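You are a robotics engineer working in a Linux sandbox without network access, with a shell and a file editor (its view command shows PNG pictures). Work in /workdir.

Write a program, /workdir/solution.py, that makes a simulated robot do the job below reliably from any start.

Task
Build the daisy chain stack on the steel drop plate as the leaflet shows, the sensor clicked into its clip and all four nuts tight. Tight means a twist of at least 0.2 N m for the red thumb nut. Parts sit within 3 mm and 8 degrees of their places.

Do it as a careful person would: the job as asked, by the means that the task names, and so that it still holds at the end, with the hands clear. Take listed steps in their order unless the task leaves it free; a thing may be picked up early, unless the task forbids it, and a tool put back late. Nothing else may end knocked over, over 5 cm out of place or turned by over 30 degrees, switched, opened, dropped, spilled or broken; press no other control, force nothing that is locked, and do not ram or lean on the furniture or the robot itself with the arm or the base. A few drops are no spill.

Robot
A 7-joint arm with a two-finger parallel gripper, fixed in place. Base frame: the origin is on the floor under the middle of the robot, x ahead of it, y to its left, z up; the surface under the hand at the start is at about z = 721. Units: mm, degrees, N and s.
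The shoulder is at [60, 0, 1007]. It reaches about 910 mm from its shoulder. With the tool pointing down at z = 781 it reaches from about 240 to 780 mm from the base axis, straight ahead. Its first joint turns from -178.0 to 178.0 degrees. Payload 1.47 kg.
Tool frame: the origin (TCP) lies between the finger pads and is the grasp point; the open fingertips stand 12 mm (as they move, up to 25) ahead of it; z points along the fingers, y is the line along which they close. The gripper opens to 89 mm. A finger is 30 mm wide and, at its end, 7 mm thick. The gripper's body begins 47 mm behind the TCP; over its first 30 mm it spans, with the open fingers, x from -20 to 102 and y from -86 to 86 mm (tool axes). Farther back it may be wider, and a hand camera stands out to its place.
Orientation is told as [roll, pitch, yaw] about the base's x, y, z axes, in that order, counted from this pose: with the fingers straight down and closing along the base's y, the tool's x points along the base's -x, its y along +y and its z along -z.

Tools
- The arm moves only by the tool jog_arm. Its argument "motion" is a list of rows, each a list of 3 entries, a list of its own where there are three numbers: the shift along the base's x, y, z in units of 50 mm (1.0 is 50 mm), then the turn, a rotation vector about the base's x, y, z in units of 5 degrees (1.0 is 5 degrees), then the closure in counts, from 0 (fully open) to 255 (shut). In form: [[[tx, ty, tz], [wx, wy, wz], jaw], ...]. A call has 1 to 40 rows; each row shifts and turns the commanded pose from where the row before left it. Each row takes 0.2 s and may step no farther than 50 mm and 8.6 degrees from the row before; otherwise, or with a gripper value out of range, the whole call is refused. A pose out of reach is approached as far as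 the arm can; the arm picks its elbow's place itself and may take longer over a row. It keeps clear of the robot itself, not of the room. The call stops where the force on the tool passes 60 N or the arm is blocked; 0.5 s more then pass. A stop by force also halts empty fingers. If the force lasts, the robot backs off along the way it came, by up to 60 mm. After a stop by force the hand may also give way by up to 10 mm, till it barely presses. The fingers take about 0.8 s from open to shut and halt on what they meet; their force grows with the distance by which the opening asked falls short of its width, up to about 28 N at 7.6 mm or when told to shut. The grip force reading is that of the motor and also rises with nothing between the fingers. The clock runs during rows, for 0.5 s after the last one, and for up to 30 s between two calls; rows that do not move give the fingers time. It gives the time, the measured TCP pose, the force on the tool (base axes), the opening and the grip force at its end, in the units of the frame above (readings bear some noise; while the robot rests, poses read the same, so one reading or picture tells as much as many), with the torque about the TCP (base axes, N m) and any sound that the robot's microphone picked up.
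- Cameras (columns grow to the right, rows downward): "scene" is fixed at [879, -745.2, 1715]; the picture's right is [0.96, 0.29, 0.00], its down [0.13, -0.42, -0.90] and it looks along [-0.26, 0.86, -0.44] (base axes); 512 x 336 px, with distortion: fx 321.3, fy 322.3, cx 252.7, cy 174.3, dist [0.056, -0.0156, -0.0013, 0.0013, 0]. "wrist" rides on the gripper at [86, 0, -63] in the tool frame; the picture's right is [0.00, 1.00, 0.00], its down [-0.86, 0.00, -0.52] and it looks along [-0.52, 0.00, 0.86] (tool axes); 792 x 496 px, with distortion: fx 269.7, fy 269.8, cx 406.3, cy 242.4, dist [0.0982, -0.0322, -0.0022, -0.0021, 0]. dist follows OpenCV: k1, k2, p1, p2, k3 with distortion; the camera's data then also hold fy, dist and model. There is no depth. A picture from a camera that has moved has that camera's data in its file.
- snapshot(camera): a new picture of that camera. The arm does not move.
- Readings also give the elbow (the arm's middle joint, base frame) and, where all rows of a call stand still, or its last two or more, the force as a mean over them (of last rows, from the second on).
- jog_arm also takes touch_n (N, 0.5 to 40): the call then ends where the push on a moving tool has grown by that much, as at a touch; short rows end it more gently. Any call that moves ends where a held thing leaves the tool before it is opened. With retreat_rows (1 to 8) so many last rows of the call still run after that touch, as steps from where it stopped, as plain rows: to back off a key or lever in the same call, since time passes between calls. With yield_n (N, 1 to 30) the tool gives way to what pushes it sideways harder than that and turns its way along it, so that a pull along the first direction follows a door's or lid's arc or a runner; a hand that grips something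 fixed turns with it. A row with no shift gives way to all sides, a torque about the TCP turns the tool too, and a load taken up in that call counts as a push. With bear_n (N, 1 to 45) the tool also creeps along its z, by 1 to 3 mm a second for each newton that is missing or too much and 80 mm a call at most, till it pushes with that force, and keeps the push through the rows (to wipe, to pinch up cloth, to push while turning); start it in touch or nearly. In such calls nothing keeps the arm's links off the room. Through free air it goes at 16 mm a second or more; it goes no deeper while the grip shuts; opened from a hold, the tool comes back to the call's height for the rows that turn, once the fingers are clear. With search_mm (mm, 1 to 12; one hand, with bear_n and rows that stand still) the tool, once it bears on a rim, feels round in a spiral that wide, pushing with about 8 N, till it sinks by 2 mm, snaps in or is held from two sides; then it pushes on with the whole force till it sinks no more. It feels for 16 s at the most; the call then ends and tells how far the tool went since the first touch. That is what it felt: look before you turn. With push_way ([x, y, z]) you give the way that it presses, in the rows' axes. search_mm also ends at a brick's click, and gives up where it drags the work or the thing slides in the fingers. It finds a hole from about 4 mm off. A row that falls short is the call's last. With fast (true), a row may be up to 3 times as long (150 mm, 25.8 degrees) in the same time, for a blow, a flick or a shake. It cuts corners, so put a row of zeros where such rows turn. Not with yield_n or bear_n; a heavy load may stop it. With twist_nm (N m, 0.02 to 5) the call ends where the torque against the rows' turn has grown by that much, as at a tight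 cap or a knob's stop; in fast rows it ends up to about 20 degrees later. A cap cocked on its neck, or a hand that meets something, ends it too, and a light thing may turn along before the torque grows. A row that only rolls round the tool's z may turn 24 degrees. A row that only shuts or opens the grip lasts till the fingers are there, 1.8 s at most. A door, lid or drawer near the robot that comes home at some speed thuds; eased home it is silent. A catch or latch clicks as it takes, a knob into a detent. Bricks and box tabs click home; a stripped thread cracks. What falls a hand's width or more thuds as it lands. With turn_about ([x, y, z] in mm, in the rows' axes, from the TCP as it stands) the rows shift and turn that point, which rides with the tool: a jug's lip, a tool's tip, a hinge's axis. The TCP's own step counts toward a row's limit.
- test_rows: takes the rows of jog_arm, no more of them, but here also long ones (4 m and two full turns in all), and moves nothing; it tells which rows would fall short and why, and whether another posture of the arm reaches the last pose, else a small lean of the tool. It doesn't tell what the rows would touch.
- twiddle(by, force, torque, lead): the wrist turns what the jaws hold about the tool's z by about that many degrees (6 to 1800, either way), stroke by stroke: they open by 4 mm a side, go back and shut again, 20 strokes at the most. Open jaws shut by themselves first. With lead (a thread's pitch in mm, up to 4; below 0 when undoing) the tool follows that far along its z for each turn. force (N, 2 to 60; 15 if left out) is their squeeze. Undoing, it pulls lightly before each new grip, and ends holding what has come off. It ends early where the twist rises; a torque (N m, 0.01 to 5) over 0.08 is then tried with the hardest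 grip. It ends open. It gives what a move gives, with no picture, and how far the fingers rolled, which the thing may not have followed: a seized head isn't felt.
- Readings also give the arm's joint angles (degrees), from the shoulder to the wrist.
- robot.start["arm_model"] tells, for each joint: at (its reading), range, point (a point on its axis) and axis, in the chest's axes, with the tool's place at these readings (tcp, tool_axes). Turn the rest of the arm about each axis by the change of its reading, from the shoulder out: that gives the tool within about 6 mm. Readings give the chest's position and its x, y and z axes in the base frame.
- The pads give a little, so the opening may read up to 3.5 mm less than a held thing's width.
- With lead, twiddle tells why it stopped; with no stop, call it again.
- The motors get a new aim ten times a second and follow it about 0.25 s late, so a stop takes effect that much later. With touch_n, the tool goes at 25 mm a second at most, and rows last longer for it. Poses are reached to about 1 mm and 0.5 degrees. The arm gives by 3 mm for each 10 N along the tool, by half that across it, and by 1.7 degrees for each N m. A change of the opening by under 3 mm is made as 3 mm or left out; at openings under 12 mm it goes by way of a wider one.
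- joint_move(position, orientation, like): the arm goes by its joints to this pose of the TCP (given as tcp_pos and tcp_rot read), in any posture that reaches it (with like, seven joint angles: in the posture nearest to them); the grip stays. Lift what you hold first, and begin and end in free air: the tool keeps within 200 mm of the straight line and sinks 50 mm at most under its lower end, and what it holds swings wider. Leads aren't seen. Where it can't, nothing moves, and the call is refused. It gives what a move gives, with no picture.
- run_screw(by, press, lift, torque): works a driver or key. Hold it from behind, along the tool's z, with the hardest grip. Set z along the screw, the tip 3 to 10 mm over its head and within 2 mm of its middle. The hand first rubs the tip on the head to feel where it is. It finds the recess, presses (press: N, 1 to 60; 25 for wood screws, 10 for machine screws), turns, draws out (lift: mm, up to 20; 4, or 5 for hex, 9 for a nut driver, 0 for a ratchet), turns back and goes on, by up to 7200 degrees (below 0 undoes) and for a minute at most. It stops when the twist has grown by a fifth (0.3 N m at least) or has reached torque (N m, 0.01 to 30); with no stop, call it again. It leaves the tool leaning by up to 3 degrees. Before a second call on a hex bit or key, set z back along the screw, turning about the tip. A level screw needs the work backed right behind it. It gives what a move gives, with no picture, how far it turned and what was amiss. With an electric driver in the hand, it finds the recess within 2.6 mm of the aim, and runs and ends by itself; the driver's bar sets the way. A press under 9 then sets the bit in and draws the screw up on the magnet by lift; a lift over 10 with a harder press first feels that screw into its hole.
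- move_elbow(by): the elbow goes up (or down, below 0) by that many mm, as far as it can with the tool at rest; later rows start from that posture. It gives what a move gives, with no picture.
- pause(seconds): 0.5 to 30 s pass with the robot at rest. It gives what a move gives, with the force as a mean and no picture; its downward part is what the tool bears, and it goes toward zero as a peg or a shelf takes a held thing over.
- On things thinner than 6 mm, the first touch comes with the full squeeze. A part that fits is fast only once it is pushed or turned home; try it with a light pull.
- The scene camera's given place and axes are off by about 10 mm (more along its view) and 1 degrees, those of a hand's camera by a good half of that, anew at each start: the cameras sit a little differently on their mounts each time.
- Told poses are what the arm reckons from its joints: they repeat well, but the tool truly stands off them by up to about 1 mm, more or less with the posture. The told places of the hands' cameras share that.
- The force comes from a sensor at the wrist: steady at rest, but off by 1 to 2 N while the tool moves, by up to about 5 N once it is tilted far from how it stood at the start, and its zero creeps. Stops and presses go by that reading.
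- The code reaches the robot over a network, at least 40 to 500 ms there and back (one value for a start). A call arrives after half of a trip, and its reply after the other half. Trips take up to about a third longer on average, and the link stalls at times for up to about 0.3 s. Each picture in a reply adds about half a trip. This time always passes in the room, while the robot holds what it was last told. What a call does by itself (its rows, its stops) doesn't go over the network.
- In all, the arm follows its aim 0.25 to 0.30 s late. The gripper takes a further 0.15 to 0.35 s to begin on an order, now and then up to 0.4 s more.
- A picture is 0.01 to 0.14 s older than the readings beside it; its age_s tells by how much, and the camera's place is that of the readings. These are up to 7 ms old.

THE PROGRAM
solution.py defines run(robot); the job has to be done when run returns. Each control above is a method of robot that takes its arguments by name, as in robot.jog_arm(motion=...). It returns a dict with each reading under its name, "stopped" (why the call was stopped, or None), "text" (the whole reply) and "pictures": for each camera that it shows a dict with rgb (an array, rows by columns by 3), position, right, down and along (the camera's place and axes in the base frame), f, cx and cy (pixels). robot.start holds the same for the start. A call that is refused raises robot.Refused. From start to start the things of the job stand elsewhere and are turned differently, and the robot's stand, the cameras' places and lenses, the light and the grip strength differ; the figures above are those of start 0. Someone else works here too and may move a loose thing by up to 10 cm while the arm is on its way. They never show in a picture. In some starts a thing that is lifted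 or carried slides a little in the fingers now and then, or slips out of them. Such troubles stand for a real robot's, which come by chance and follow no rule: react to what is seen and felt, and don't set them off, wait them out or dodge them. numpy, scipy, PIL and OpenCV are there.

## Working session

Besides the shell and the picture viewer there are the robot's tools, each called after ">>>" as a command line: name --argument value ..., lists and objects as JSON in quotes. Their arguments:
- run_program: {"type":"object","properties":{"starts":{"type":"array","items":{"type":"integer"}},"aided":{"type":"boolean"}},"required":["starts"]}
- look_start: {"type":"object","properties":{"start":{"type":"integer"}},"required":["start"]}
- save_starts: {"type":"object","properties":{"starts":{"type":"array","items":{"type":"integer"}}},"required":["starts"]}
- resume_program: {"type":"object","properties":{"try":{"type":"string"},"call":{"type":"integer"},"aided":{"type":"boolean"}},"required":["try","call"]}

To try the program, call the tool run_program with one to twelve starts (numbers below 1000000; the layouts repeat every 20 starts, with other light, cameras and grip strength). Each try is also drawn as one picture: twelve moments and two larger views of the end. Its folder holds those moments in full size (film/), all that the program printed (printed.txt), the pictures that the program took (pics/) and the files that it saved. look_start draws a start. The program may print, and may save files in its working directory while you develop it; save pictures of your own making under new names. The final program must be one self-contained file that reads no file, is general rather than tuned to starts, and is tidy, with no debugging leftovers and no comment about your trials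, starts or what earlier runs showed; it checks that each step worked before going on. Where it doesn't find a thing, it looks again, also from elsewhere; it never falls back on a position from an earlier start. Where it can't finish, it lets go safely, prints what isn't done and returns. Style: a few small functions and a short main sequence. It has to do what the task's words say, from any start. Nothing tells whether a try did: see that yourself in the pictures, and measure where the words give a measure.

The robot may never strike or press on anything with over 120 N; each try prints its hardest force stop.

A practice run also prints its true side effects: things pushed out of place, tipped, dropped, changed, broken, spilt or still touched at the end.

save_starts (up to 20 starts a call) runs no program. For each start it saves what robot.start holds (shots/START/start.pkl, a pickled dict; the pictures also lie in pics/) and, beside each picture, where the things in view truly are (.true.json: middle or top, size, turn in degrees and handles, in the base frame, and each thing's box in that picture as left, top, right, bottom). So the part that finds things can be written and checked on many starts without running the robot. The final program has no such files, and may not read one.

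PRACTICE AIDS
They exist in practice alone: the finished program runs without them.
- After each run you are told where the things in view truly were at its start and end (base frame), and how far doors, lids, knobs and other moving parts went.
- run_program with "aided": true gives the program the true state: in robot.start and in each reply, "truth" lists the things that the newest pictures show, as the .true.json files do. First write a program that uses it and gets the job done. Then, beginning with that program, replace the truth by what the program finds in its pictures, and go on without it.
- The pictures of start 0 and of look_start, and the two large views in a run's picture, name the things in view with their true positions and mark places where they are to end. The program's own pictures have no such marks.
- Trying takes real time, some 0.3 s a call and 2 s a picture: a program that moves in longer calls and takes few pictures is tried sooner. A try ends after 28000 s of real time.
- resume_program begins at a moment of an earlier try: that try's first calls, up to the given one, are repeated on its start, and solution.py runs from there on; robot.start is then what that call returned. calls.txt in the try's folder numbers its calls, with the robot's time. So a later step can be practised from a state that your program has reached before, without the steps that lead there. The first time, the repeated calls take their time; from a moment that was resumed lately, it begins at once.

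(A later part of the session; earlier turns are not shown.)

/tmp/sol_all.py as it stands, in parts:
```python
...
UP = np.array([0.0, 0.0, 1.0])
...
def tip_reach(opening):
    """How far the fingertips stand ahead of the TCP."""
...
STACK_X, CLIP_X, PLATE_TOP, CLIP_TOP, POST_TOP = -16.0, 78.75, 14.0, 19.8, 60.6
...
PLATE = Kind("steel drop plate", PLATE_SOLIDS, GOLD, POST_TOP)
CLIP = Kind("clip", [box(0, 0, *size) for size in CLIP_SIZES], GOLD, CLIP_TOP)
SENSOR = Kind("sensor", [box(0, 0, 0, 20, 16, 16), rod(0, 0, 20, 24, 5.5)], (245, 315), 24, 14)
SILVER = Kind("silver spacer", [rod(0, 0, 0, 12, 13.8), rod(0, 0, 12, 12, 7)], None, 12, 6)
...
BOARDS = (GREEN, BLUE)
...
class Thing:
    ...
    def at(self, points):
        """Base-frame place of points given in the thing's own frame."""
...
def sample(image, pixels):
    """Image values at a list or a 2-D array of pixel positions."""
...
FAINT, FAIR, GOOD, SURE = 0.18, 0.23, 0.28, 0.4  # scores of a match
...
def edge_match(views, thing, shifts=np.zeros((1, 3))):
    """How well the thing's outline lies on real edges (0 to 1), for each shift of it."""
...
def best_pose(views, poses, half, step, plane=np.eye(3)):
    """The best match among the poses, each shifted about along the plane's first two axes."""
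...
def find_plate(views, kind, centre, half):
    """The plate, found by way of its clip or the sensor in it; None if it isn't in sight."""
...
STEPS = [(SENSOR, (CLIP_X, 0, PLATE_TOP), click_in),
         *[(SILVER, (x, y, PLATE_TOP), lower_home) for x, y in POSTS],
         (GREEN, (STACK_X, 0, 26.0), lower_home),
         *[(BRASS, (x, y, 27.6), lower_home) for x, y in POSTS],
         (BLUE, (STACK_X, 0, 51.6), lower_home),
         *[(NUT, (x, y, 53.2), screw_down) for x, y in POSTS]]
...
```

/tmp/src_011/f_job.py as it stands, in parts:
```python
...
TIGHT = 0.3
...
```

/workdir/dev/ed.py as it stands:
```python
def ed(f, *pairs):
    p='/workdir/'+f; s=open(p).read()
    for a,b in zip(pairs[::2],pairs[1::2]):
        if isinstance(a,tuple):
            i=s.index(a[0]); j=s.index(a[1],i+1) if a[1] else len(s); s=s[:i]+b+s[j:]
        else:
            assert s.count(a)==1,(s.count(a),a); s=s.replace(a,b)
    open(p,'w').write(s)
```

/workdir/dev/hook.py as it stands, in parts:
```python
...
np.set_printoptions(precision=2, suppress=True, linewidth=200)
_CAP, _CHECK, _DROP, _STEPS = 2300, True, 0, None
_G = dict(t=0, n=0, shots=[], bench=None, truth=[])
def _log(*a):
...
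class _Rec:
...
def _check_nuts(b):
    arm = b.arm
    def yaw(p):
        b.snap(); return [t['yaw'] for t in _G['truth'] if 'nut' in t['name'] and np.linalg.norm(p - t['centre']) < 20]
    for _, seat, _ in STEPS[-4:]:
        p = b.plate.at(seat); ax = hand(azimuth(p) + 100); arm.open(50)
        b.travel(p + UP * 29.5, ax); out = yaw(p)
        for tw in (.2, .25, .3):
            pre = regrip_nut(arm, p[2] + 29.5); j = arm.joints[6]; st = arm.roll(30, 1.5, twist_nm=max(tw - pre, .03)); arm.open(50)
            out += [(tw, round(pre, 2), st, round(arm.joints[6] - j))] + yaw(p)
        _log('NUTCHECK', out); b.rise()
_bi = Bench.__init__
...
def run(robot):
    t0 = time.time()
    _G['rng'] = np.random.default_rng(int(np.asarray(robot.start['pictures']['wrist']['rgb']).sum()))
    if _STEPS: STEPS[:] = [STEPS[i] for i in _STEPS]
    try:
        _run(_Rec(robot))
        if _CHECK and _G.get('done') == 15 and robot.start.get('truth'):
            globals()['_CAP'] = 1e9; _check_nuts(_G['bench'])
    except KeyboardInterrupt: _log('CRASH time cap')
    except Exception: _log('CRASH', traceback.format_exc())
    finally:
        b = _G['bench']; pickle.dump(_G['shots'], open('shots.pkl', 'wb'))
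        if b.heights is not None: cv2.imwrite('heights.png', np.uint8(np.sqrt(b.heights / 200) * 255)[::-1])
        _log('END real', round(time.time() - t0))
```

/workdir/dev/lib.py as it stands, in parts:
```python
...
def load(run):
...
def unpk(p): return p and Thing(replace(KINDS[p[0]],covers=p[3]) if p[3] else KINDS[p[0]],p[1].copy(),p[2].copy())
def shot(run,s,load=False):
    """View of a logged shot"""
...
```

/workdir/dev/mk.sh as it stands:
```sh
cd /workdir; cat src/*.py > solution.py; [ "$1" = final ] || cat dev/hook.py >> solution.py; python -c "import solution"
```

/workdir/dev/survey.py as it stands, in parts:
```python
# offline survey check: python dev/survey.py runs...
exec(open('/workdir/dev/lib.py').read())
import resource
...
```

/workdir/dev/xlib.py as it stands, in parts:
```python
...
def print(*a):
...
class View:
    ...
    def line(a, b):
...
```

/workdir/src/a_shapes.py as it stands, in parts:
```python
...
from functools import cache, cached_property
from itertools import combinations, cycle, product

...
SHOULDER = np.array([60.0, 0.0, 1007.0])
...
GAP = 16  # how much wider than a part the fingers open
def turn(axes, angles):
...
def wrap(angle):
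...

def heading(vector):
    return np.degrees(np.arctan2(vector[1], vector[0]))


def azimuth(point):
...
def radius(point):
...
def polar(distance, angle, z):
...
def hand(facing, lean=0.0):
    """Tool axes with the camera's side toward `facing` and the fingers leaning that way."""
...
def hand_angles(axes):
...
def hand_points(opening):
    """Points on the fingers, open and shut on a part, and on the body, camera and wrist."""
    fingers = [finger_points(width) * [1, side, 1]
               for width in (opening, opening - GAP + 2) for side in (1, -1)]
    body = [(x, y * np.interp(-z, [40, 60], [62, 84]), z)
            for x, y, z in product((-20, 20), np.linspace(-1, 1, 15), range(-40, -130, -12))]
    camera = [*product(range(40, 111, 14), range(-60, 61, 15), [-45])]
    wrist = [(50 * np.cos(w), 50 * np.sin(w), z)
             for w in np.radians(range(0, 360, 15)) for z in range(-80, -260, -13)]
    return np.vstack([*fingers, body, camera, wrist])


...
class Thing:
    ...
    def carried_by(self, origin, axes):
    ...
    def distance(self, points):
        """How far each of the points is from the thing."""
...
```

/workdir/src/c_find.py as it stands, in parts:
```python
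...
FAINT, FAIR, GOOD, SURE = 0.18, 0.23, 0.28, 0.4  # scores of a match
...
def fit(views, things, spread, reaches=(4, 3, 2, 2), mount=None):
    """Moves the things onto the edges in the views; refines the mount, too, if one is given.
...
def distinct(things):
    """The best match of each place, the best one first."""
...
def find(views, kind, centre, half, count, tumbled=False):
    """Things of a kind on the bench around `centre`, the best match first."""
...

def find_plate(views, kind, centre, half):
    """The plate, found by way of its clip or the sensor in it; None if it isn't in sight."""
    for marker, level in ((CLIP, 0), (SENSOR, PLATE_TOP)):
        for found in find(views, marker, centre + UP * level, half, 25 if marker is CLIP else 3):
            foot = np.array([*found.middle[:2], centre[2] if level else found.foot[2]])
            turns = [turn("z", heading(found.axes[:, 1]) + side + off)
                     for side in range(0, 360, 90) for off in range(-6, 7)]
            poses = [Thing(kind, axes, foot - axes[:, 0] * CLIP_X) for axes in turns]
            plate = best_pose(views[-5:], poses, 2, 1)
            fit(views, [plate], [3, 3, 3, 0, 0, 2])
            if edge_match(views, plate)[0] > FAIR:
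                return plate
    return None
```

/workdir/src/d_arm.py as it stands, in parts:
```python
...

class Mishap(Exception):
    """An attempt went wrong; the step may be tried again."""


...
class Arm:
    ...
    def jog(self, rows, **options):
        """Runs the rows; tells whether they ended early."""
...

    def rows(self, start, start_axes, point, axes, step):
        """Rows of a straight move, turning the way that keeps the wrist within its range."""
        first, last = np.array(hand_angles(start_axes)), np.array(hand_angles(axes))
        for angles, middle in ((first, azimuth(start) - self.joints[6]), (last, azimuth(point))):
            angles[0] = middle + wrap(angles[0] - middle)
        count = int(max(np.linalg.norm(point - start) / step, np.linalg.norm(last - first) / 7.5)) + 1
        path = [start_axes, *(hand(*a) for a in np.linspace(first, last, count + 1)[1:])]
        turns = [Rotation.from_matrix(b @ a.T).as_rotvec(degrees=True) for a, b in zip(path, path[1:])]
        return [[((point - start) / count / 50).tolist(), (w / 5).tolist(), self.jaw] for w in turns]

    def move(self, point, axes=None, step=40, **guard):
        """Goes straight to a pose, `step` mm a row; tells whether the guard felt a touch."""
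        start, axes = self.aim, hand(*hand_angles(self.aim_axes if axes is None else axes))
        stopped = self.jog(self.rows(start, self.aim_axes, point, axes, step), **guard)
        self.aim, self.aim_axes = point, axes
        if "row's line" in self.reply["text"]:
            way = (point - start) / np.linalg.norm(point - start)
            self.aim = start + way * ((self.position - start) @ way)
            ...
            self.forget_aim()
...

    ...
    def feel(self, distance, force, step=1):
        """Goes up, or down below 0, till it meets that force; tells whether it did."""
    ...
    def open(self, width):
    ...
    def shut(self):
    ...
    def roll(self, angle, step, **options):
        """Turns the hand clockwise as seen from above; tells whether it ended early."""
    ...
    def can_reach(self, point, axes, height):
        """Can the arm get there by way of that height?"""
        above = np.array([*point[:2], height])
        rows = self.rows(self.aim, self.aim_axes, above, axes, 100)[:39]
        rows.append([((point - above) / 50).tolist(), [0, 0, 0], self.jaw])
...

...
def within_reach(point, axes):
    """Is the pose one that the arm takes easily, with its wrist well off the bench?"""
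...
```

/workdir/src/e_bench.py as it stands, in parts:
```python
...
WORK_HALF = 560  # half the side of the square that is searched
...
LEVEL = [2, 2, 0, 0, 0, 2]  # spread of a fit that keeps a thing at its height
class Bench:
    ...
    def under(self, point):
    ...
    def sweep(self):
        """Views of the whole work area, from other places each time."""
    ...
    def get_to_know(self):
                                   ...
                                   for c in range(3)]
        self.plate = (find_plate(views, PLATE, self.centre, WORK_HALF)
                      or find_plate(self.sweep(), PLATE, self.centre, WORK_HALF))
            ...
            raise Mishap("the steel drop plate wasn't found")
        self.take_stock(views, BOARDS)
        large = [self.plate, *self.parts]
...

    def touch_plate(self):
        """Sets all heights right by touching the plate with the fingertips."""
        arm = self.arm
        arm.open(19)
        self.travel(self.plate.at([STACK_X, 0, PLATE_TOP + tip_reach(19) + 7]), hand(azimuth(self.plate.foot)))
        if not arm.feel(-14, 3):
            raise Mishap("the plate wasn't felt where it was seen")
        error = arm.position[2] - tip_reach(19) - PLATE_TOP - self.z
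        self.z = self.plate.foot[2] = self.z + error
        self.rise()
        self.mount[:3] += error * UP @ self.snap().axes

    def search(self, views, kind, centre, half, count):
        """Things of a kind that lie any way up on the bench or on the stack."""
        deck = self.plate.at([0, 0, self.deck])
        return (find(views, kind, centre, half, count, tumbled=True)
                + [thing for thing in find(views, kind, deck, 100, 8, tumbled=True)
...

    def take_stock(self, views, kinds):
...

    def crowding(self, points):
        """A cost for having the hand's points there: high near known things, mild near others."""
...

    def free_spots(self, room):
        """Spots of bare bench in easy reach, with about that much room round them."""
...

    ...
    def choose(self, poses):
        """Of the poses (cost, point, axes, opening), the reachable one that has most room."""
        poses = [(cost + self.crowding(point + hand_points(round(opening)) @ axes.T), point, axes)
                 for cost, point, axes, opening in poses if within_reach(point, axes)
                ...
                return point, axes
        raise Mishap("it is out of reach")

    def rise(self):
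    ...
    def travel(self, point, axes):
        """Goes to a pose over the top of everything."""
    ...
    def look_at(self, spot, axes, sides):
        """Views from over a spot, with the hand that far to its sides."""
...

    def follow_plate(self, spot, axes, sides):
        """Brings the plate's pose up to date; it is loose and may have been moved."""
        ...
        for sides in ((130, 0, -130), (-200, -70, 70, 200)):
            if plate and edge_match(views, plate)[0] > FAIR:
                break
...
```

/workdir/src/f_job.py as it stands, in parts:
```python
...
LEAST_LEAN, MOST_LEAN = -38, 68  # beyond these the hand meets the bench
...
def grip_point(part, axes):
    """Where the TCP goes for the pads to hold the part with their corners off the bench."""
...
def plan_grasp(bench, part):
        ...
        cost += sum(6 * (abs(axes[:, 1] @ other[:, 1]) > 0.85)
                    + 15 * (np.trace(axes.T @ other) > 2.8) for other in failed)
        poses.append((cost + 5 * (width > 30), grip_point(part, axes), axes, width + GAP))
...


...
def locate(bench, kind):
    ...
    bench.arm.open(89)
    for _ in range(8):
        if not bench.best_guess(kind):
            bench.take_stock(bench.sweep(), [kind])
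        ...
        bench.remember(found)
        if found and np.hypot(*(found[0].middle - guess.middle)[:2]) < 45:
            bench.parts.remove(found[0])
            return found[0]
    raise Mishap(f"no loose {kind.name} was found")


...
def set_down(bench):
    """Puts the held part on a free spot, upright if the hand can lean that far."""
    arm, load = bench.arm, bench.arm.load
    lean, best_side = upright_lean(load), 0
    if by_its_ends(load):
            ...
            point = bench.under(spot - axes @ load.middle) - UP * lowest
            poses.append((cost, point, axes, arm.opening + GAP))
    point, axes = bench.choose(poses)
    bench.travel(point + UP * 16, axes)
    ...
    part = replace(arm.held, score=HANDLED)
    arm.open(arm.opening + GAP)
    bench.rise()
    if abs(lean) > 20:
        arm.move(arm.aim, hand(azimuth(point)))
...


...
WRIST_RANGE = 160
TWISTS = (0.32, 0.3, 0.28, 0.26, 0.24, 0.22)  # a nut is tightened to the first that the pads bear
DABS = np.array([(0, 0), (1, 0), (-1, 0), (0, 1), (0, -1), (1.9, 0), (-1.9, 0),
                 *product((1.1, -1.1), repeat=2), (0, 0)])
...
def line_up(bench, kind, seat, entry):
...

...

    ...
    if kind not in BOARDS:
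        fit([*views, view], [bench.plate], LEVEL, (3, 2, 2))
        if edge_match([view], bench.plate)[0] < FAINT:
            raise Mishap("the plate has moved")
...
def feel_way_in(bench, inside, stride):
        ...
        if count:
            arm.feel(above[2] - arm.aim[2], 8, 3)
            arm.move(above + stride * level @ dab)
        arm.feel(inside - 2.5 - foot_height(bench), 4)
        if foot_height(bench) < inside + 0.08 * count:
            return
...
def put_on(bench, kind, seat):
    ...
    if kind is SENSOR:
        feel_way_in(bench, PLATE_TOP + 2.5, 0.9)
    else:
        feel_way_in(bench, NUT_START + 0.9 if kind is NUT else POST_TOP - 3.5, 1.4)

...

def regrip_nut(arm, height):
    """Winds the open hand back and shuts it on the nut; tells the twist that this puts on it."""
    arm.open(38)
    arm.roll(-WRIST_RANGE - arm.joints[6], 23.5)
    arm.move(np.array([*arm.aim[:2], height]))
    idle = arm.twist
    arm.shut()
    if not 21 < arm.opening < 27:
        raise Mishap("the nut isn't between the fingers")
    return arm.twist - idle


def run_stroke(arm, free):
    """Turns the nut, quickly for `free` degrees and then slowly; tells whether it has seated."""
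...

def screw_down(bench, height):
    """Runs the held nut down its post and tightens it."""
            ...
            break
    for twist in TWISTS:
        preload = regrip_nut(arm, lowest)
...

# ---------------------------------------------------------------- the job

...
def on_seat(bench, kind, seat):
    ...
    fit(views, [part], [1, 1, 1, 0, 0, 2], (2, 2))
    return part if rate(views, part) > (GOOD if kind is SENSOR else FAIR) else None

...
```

```bash
cd /workdir; cat > /tmp/e6.py <<'E'
exec(open('/workdir/dev/ed.py').read())
ed('src/a_shapes.py',
'from itertools import combinations, cycle, product','from itertools import combinations, cycle, pairwise, product',
('    body = [(x, y * np','    return np.vstack([*fingers'),'''    body = [(x, y * np.interp(-z, [40, 60], [62, 84]), z) for x, y, z in product(
        range(-20, 21, 8), np.linspace(-1, 1, 23), range(-40, -130, -8))
            if z == -40 or abs(x) == 20 or abs(y) == 1]
    camera = [*product(range(26, 104, 7), range(-56, 57, 7), [-57])]
    wrist = [(56 * np.cos(w), 56 * np.sin(w), z)
             for w in np.radians(range(0, 360, 8)) for z in range(-92, -260, -7)]
''')
ed('src/d_arm.py',
('    def rows(','        self.aim, self.aim_axes = point, axes'),'''    def line(self, start, start_axes, end, axes, step):
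        """Rows of a straight move, turning the way that keeps the wrist within its range."""
        first, last = np.array(hand_angles(start_axes)), np.array(hand_angles(axes))
        first[0] = nearest_turn(first[0], azimuth(start) - self.joints[6])
        last[0] = nearest_turn(last[0], azimuth(end) if angle_of(start_axes, axes) > 3 else first[0])
        count = 1 + int(max(np.linalg.norm(end - start) / step,
                            np.linalg.norm(last - first) / max(7.5, step / 6)))
        path = [start_axes, *(hand(*angles) for angles in np.linspace(first, last, count + 1)[1:])]
        turns = [Rotation.from_matrix(b @ a.T).as_rotvec(degrees=True) for a, b in pairwise(path)]
        return [[((end - start) / count / 50).tolist(), (w / 5).tolist(), self.jaw] for w in turns]

    def rows(self, point, axes, step):
        """Rows that lead to a pose; large turns are made where the arm isn't stretched."""
        stops = [(self.aim, self.aim_axes), (point, axes)]
        if angle_of(self.aim_axes, axes) > 30:
            stops[1:1] = [(polar(EASY_REACH, azimuth(place), place[2]), its_axes)
                          for place, its_axes in stops if radius(place) > EASY_REACH + 20]
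        return [row for a, b in pairwise(stops) for row in self.line(*a, *b, step)]

    def move(self, point, axes=None, step=40, **guard):
        """Goes to a pose, `step` mm a row; tells whether the guard felt a touch."""
        start, axes = self.aim, hand(*hand_angles(self.aim_axes if axes is None else axes))
        stopped = self.jog(self.rows(point, axes, step), **guard)
''',
'rows = self.rows(self.aim, self.aim_axes, above, axes, 100)[:39]','rows = self.rows(above, axes, 100)',
'class Mishap(','EASY_REACH = 530\n\n\nclass Mishap(')
ed('src/a_shapes.py',
'def heading(','''def nearest_turn(angle, other):
    """The angle, give or take full turns, that is nearest to the other."""
    return other + wrap(angle - other)


def angle_of(axes, others):
    return np.degrees(np.arccos(np.clip((np.trace(axes.T @ others) - 1) / 2, -1, 1)))


def heading(''')
ed('src/e_bench.py',
('    def crowding(','    def free_spots'),'''    def crowding(self, point, axes, opening):
        """A cost for having the hand there: high near known things, endless out of reach."""
        if not all(within_reach(np.r_[point[:2], z], axes) for z in (point[2], self.clear_height)):
            return np.inf
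        points = point + hand_points(round(opening)) @ axes.T
        tops = sample(self.heights, (points - self.cells[0, 0])[:, :2] / 4)
        cost = 0.02 * np.clip((self.z + tops - points[:, 2]) / 6, 0, 1).sum()
        cost += 0.03 * max(0.0, np.hypot(*(points - SHOULDER).T[:2]).max() - 720)
        for thing in [self.plate, *self.parts]:
            low = points[points[:, 2] < thing.foot[2] + thing.kind.height + 9]
            gap = thing.distance(low).min(initial=9)
            cost += 0.3 * (9 - gap) ** 2 + 15 * max(0.0, 4 - gap)
        return cost

''',
('        poses = [(cost + self.crowding','        raise Mishap("it is out of reach")'),'''        costs = [cost + self.crowding(*pose) for cost, *pose in poses]
        for best in np.argsort(costs)[:30]:
            _, point, axes, _ = poses[best]
            if costs[best] < np.inf and self.arm.can_reach(point, axes, self.clear_height):
                return point, axes
''',
'if plate and edge_match(views, plate)[0] > FAIR:','if plate and edge_match(views, plate)[0] > FAINT + 0.02:')
ed('src/f_job.py',
'15 * (np.trace(axes.T @ other) > 2.8)','15 * (angle_of(axes, other) < 25)',
'    for _ in range(8):\n        if not bench.best_guess','    for attempt in range(8):\n        if not bench.best_guess',
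'''        if found and np.hypot(*(found[0].middle - guess.middle)[:2]) < 45:
            bench.parts.remove(found[0])
            return found[0]
''','''        for part in found:
            close = np.hypot(*(part.middle - guess.middle)[:2]) < 45
            if close and part.score >= min(SURE, found[0].score) - 0.02 * attempt:
                bench.parts.remove(part)
                return part
''',
'''            poses.append((cost, point, axes, arm.opening + GAP))
''','''            part = load.carried_by(point, axes)
            if not part.upright:
                retake = hand(heading(part.axes[:, 2]), MOST_LEAN - 93)
                cost += min(100, bench.crowding(grip_point(part, retake), retake, opening))
            poses.append((cost, point, axes, opening))
''',
'    arm, load = bench.arm, bench.arm.load\n    lean, best','    arm, load, opening = bench.arm, bench.arm.load, bench.arm.opening + GAP\n    lean, best',
'    arm.open(arm.opening + GAP)\n    bench.rise()\n    if','    arm.open(opening)\n    bench.rise()\n    if',
('TWISTS =','DABS'),'TIGHT, TIGHT_ENOUGH = 0.3, 0.21\n',
'(0, 0), (1, 0), (-1, 0), (0, 1), (0, -1), (1.9, 0), (-1.9, 0),','(0, 0), (-1, 0), (1, 0), (0, 1), (0, -1), (-1.9, 0), (1.9, 0),',
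'''            arm.feel(above[2] - arm.aim[2], 8, 3)
''','''            if arm.feel(above[2] - arm.aim[2], 8, 3):
                return
''',
'0.08 * count','0.1 * count','PLATE_TOP + 2.5, 0.9','PLATE_TOP + 3.3, 0.9','NUT_START + 0.9 if','NUT_START + 1.5 if',
('def regrip_nut','def run_stroke'),'''def regrip_nut(arm, height):
    """Winds the open hand back and shuts it on the nut; tells the twist reading's zero."""
    arm.open(38)
    arm.roll(-WRIST_RANGE - arm.joints[6], 23.5)
    arm.move(np.r_[arm.aim[:2], height])
    zero = arm.twist
    arm.shut()
    if not 21 < arm.opening < 27:
        raise Mishap("the nut isn't between the fingers")
    return zero


''',
'def screw_down','''def tighten(arm, height):
    """Turns the seated nut on in small steps till it bears a tight twist at rest."""
    zero, borne = regrip_nut(arm, height), 0.0
    for count in range(45):
        arm.roll(4, 5)
        borne = max(borne, arm.twist - zero)
        if borne >= np.interp(count, [10, 30], [TIGHT, TIGHT_ENOUGH]):  # weak pads slip early
            return
    raise Mishap("the nut doesn't come tight")


def screw_down''',
('    for twist in TWISTS','# ---------------------------------------------------------------- the job'),'''    tighten(arm, lowest)


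''')
ed('dev/hook.py',
('        for tw in (.2','        _log(\'NUTCHECK'),'''        zero = regrip_nut(arm, p[2] + 29.5); out += [round(arm.twist - zero, 2)] + yaw(p)
        for i in range(12):
            arm.roll(2.5, 5); out += ['%.2f:%s' % (arm.twist - zero, ''.join('%d' % wrap(out[0] - y) for y in yaw(p)))]
            if arm.twist - zero > .32: break
        arm.open(50)
''')
E
python /tmp/e6.py; sh dev/mk.sh; cat > /tmp/p1.py <<'E'
exec(open('/workdir/dev/lib.py').read())
# find_plate from pairs of on_seat views, through the whole build
for run in sys.argv[1:]:
    S=[s for s in load(run) if 'on_seat' in s['name']]; o=[]
    for a,b in list(zip(S[::2],S[1::2]))[::2]:
        V=[shot(run,a),shot(run,b)]; P=unpk(a['plate']); c=P.foot+[60,-50,0]
        p=find_plate(V,P.kind,c,260)
        off=max(best_pose(V,[replace(P,foot=P.foot+turn('z',w)[:,0]*d,axes=P.axes@turn('z',k)) for k in (-4,-2,0,2,4)],6,1).score for w in range(0,360,45) for d in (15,40,80))
        o.append('%s(%.2f)'%('none' if not p else '%.1f/%.2f'%(np.linalg.norm(p.foot-P.foot),edge_match(V,p)[0]),off))
    print(run,' '.join(o),flush=True)
E
python /tmp/p1.py 015_start{35,43,45} & python /tmp/p1.py 015_start{33,50,114}; wait
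```

```text
015_start33 0.8/0.47(0.16) 0.6/0.38(0.15) 0.1/0.45(0.14) none(0.15) 0.9/0.35(0.16) none(0.15) 0.5/0.40(0.17) 0.6/0.38(0.23)
015_start35 1.3/0.45(0.17) none(0.17) 2.0/0.39(0.17) 2.0/0.47(0.19) none(0.16) none(0.18) none(0.16) 1.1/0.39(0.21) none(0.23)
015_start43 0.3/0.48(0.20) 0.7/0.42(0.18) 0.3/0.44(0.20) 0.6/0.44(0.19) none(0.17) 0.4/0.42(0.19) 0.4/0.43(0.23) none(0.17) none(0.20)
015_start50 0.8/0.60(0.26) 0.3/0.47(0.18) 0.2/0.41(0.17) 0.3/0.50(0.18) 0.2/0.37(0.15) 0.2/0.46(0.21) 0.2/0.48(0.21) none(0.13) 499.8/0.28(0.20) none(0.21)
015_start114 0.7/0.54(0.18) none(0.15) 0.7/0.42(0.16) none(0.19) 0.2/0.40(0.17) 1.7/0.33(0.18) none(0.18) none(0.25) none(0.19)
015_start45 0.8/0.46(0.16) 0.5/0.44(0.19) 0.6/0.49(0.17) none(0.18) 0.5/0.43(0.17) 0.3/0.49(0.22) none(0.19) 0.2/0.45(0.24) 0.3/0.49(0.24) 0.2/0.48(0.24)
```

```bash
cd /workdir; cat > /tmp/e7.py <<'E'
exec(open('/workdir/dev/ed.py').read())
ed('src/c_find.py',
('def find_plate',None),'''def settle_plate(views, poses, slack, spread):
    """The plate, fitted and scored, starting from the best of these poses."""
    plate = best_pose(views[-5:], poses, slack, 1)
    fit(views, [plate], spread)
    return replace(plate, score=edge_match(views, plate)[0])


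def find_plates(views, kind, centre, half):
    """Where the plate may be, going by its clip or by the sensor in that."""
    plates = []
    for marker, level, count in ((CLIP, 0, 25), (SENSOR, PLATE_TOP, 3)):
        for found in find(views, marker, centre + UP * level, half, count)[:4]:
            turns = [turn("z", heading(found.axes[:, 1]) + side + off)
                     for side in range(0, 360, 90) for off in range(-6, 7)]
            poses = [Thing(kind, axes, found.foot - axes @ [CLIP_X, 0, level]) for axes in turns]
            plates.append(settle_plate(views, poses, 2, [3, 3, 3, 0, 0, 2]))
    return distinct(plate for plate in plates if plate.score > GOOD)


''')
ed('src/e_bench.py',
('        self.plate = (find_plate','        self.take_stock(views, BOARDS)'),'''        plates = (find_plates(views, PLATE, self.centre, WORK_HALF)
                  or find_plates(self.sweep(), PLATE, self.centre, WORK_HALF))
        if not plates:
            raise Mishap("the steel drop plate wasn't found")
        self.plate = plates[0]
''',
('    def touch_plate','    def search'),'''    def touch_plate(self):
        """Sets all heights right by touching the plate with the fingertips."""
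        arm, axes, tips = self.arm, hand(azimuth(self.plate.foot)), tip_reach(19)
        arm.open(19)
        for _ in range(3):
            self.travel(self.plate.at([STACK_X, 0, POST_TOP + tips + 8]), axes)
            touched = arm.feel(PLATE_TOP - POST_TOP, 5, 5) or arm.feel(-15, 3)
            error = arm.position[2] - tips - PLATE_TOP - self.z
            views = self.follow_plate(self.plate.foot, axes, (35, -35))
            if touched and abs(error) < 5:
                self.z = self.plate.foot[2] = self.z + error
                self.mount[:3] += error * UP @ views[0].axes
                return
        raise Mishap("the plate wasn't felt where it was seen")

''',
('    def follow_plate',None),'''    def refit_plate(self, views):
        poses = [replace(self.plate, axes=self.plate.axes @ turn("z", off)) for off in range(-4, 5)]
        return settle_plate(views, poses, 6, LEVEL)

    def follow_plate(self, spot, axes, sides):
        """Brings the plate's pose up to date; it is loose and may have been moved."""
        views = self.look_at(spot, axes, sides)
        plate, last = self.refit_plate(views), self.plate.foot
        for sides in ((130, 0, -130), (-200, -70, 70, 200)):
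            if plate.score < GOOD:
                views = self.look_at(last, hand(azimuth(last), 20), sides)
                plate = distinct([self.refit_plate(views),
                                  *find_plates(views, self.plate.kind, last, 260)])[0]
        if plate.score < FAIR:
            raise Mishap("the plate is out of sight")
        self.plate = replace(plate, foot=self.under(plate.foot))
        return views


''')
ed('src/f_job.py',
'(GOOD if kind is SENSOR else FAIR)','(FAINT / 1.5 if kind is SILVER else GOOD)',
'''        fit([*views, view], [bench.plate], LEVEL, (3, 2, 2))
        if edge_match([view], bench.plate)[0] < FAINT:''','''        fit([*views, view], [bench.plate], LEVEL, (3, 2, 2))
        if edge_match([view], bench.plate)[0] < FAINT:''')
E
python /tmp/e7.py; sh dev/mk.sh; python dev/survey.py 011_start{24,25} & python dev/survey.py 015_start{35,114}; wait; grep -h -B3 -A1 "slipped\|has slid" runs/015*/log.txt runs/011*/log.txt runs/009*/log.txt | grep -v "TRUE\|  >" | sed -E "s/'|,//g; s/\[[-0-9. ]*\] F.*w / w /" | cut -c1-220 | head -50
```

```text
011_start24 0.56 sen 61 sil 62,59,58,55 gre 64 bra 68,67,66,64 blu 74 thu 74,74,73,70 36s 382MB
015_start35 0.54 sen 46 sil 53,51,50,49 gre 51 bra 64,63,62,61 blu 72 thu 70,66,66,63 40s 398MB
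011_start25 0.57 sen 51 sil 61,61,56,53 gre 72 bra 68,68,67,65 blu 74 thu 76,74,71,71 36s 396MB
015_start114 0.55 sen 52 sil 55,53,52,47 gre 61 bra 67,66,65,60 blu 70 thu 75,70,66,55 40s 416MB
218 366 fetch.pick.rise.move  [438.6 234.8 815.9]  w 4: the held thing left the tool
218 366 MISHAP fetch.pick.rise.move.__init__ the silver spacer slipped out of the fingers
219 368 recover.let_go.open  [438.5 234.8 815.6]  w 25.9 J7 -41   
--
272 442 fetch.pick.rise.move  [604.7 302.4 827.8]  w 14.0 J7 68 foot [323.16  41.93  87.  ]  
273 443 put_on.line_up.follow_plate.look_at.travel.move  [554.1 335.5 828.0]  w 3: the held thing left the tool
273 443 MISHAP put_on.line_up.follow_plate.look_at.travel.move.__init__ the silver spacer slipped out of the fingers
274 445 recover.let_go.open  [554.1 335.7 827.7]  w 25.9 J7 55   
--
332 527 put_on.line_up.travel.move  [343.1 523.1 817.6]  w 12.9 J7 106 foot [-15.94  -0.89  74.56]  
333 527 MISHAP put_on.line_up the green board has slid in the fingers
334 532 recover.feel.move {touch_n: 9} [343.2 523.1 862.5]  w 12.9 J7 106 foot [-15.87  -0.82 119.46]  
--
523 752 fetch.pick.rise.move  [371.3 723.3 857.7]  w 5: the held thing left the tool
523 752 MISHAP fetch.pick.rise.move.__init__ the blue board slipped out of the fingers
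524 753 recover.let_go.open  [371.5 723.8 857.8]  w 26.1 J7 67   
--
169 250 put_on.line_up.travel.move  [298.5 483.0 812.8]  w 13.6 J7 3 foot [39.68 29.32 75.49]  
170 250 MISHAP put_on.line_up the silver spacer has slid in the fingers
171 252 recover.feel.move {touch_n: 9} [298.1 482.8 824.5]  w 13.6 J7 3 foot [39.51 28.91 87.19]  
--
319 448 fetch.pick.rise.move  [3.7 622.8 824.9]  w 1.3 J7 131 foot [-269.29  -56.69   90.56]  
319 448 MISHAP fetch.pick.rise.move.__init__ the silver spacer slipped out of the fingers
320 450 recover.let_go.open  [3.5 623.2 825.0]  w 26.0 J7 131   
--
489 764 put_on.line_up.travel.move  [245.1 465.1 818.3]  w 12.9 J7 109 foot [-16.77   0.37  74.9 ]  
490 764 MISHAP put_on.line_up the blue board has slid in the fingers
491 769 recover.feel.move {touch_n: 9} [245.1 465.1 862.9]  w 12.9 J7 108 foot [-16.82   0.37 119.5 ]  
```

```bash
cd /workdir; python - <<'E'
exec(open('/workdir/dev/ed.py').read())
ed('dev/hook.py',"    if _STEPS: STEPS","    if _G['rng'].random() < _CALM: globals()['_DROP'] = 0\n    if _STEPS: STEPS",
'_CAP, _CHECK, _DROP, _STEPS = 2300, True, 0, None','_CAP, _CHECK, _DROP, _CALM, _STEPS = 2000, True, 0.09, 0.5, None')
E
sh dev/mk.sh
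```

```text
(no output)
```

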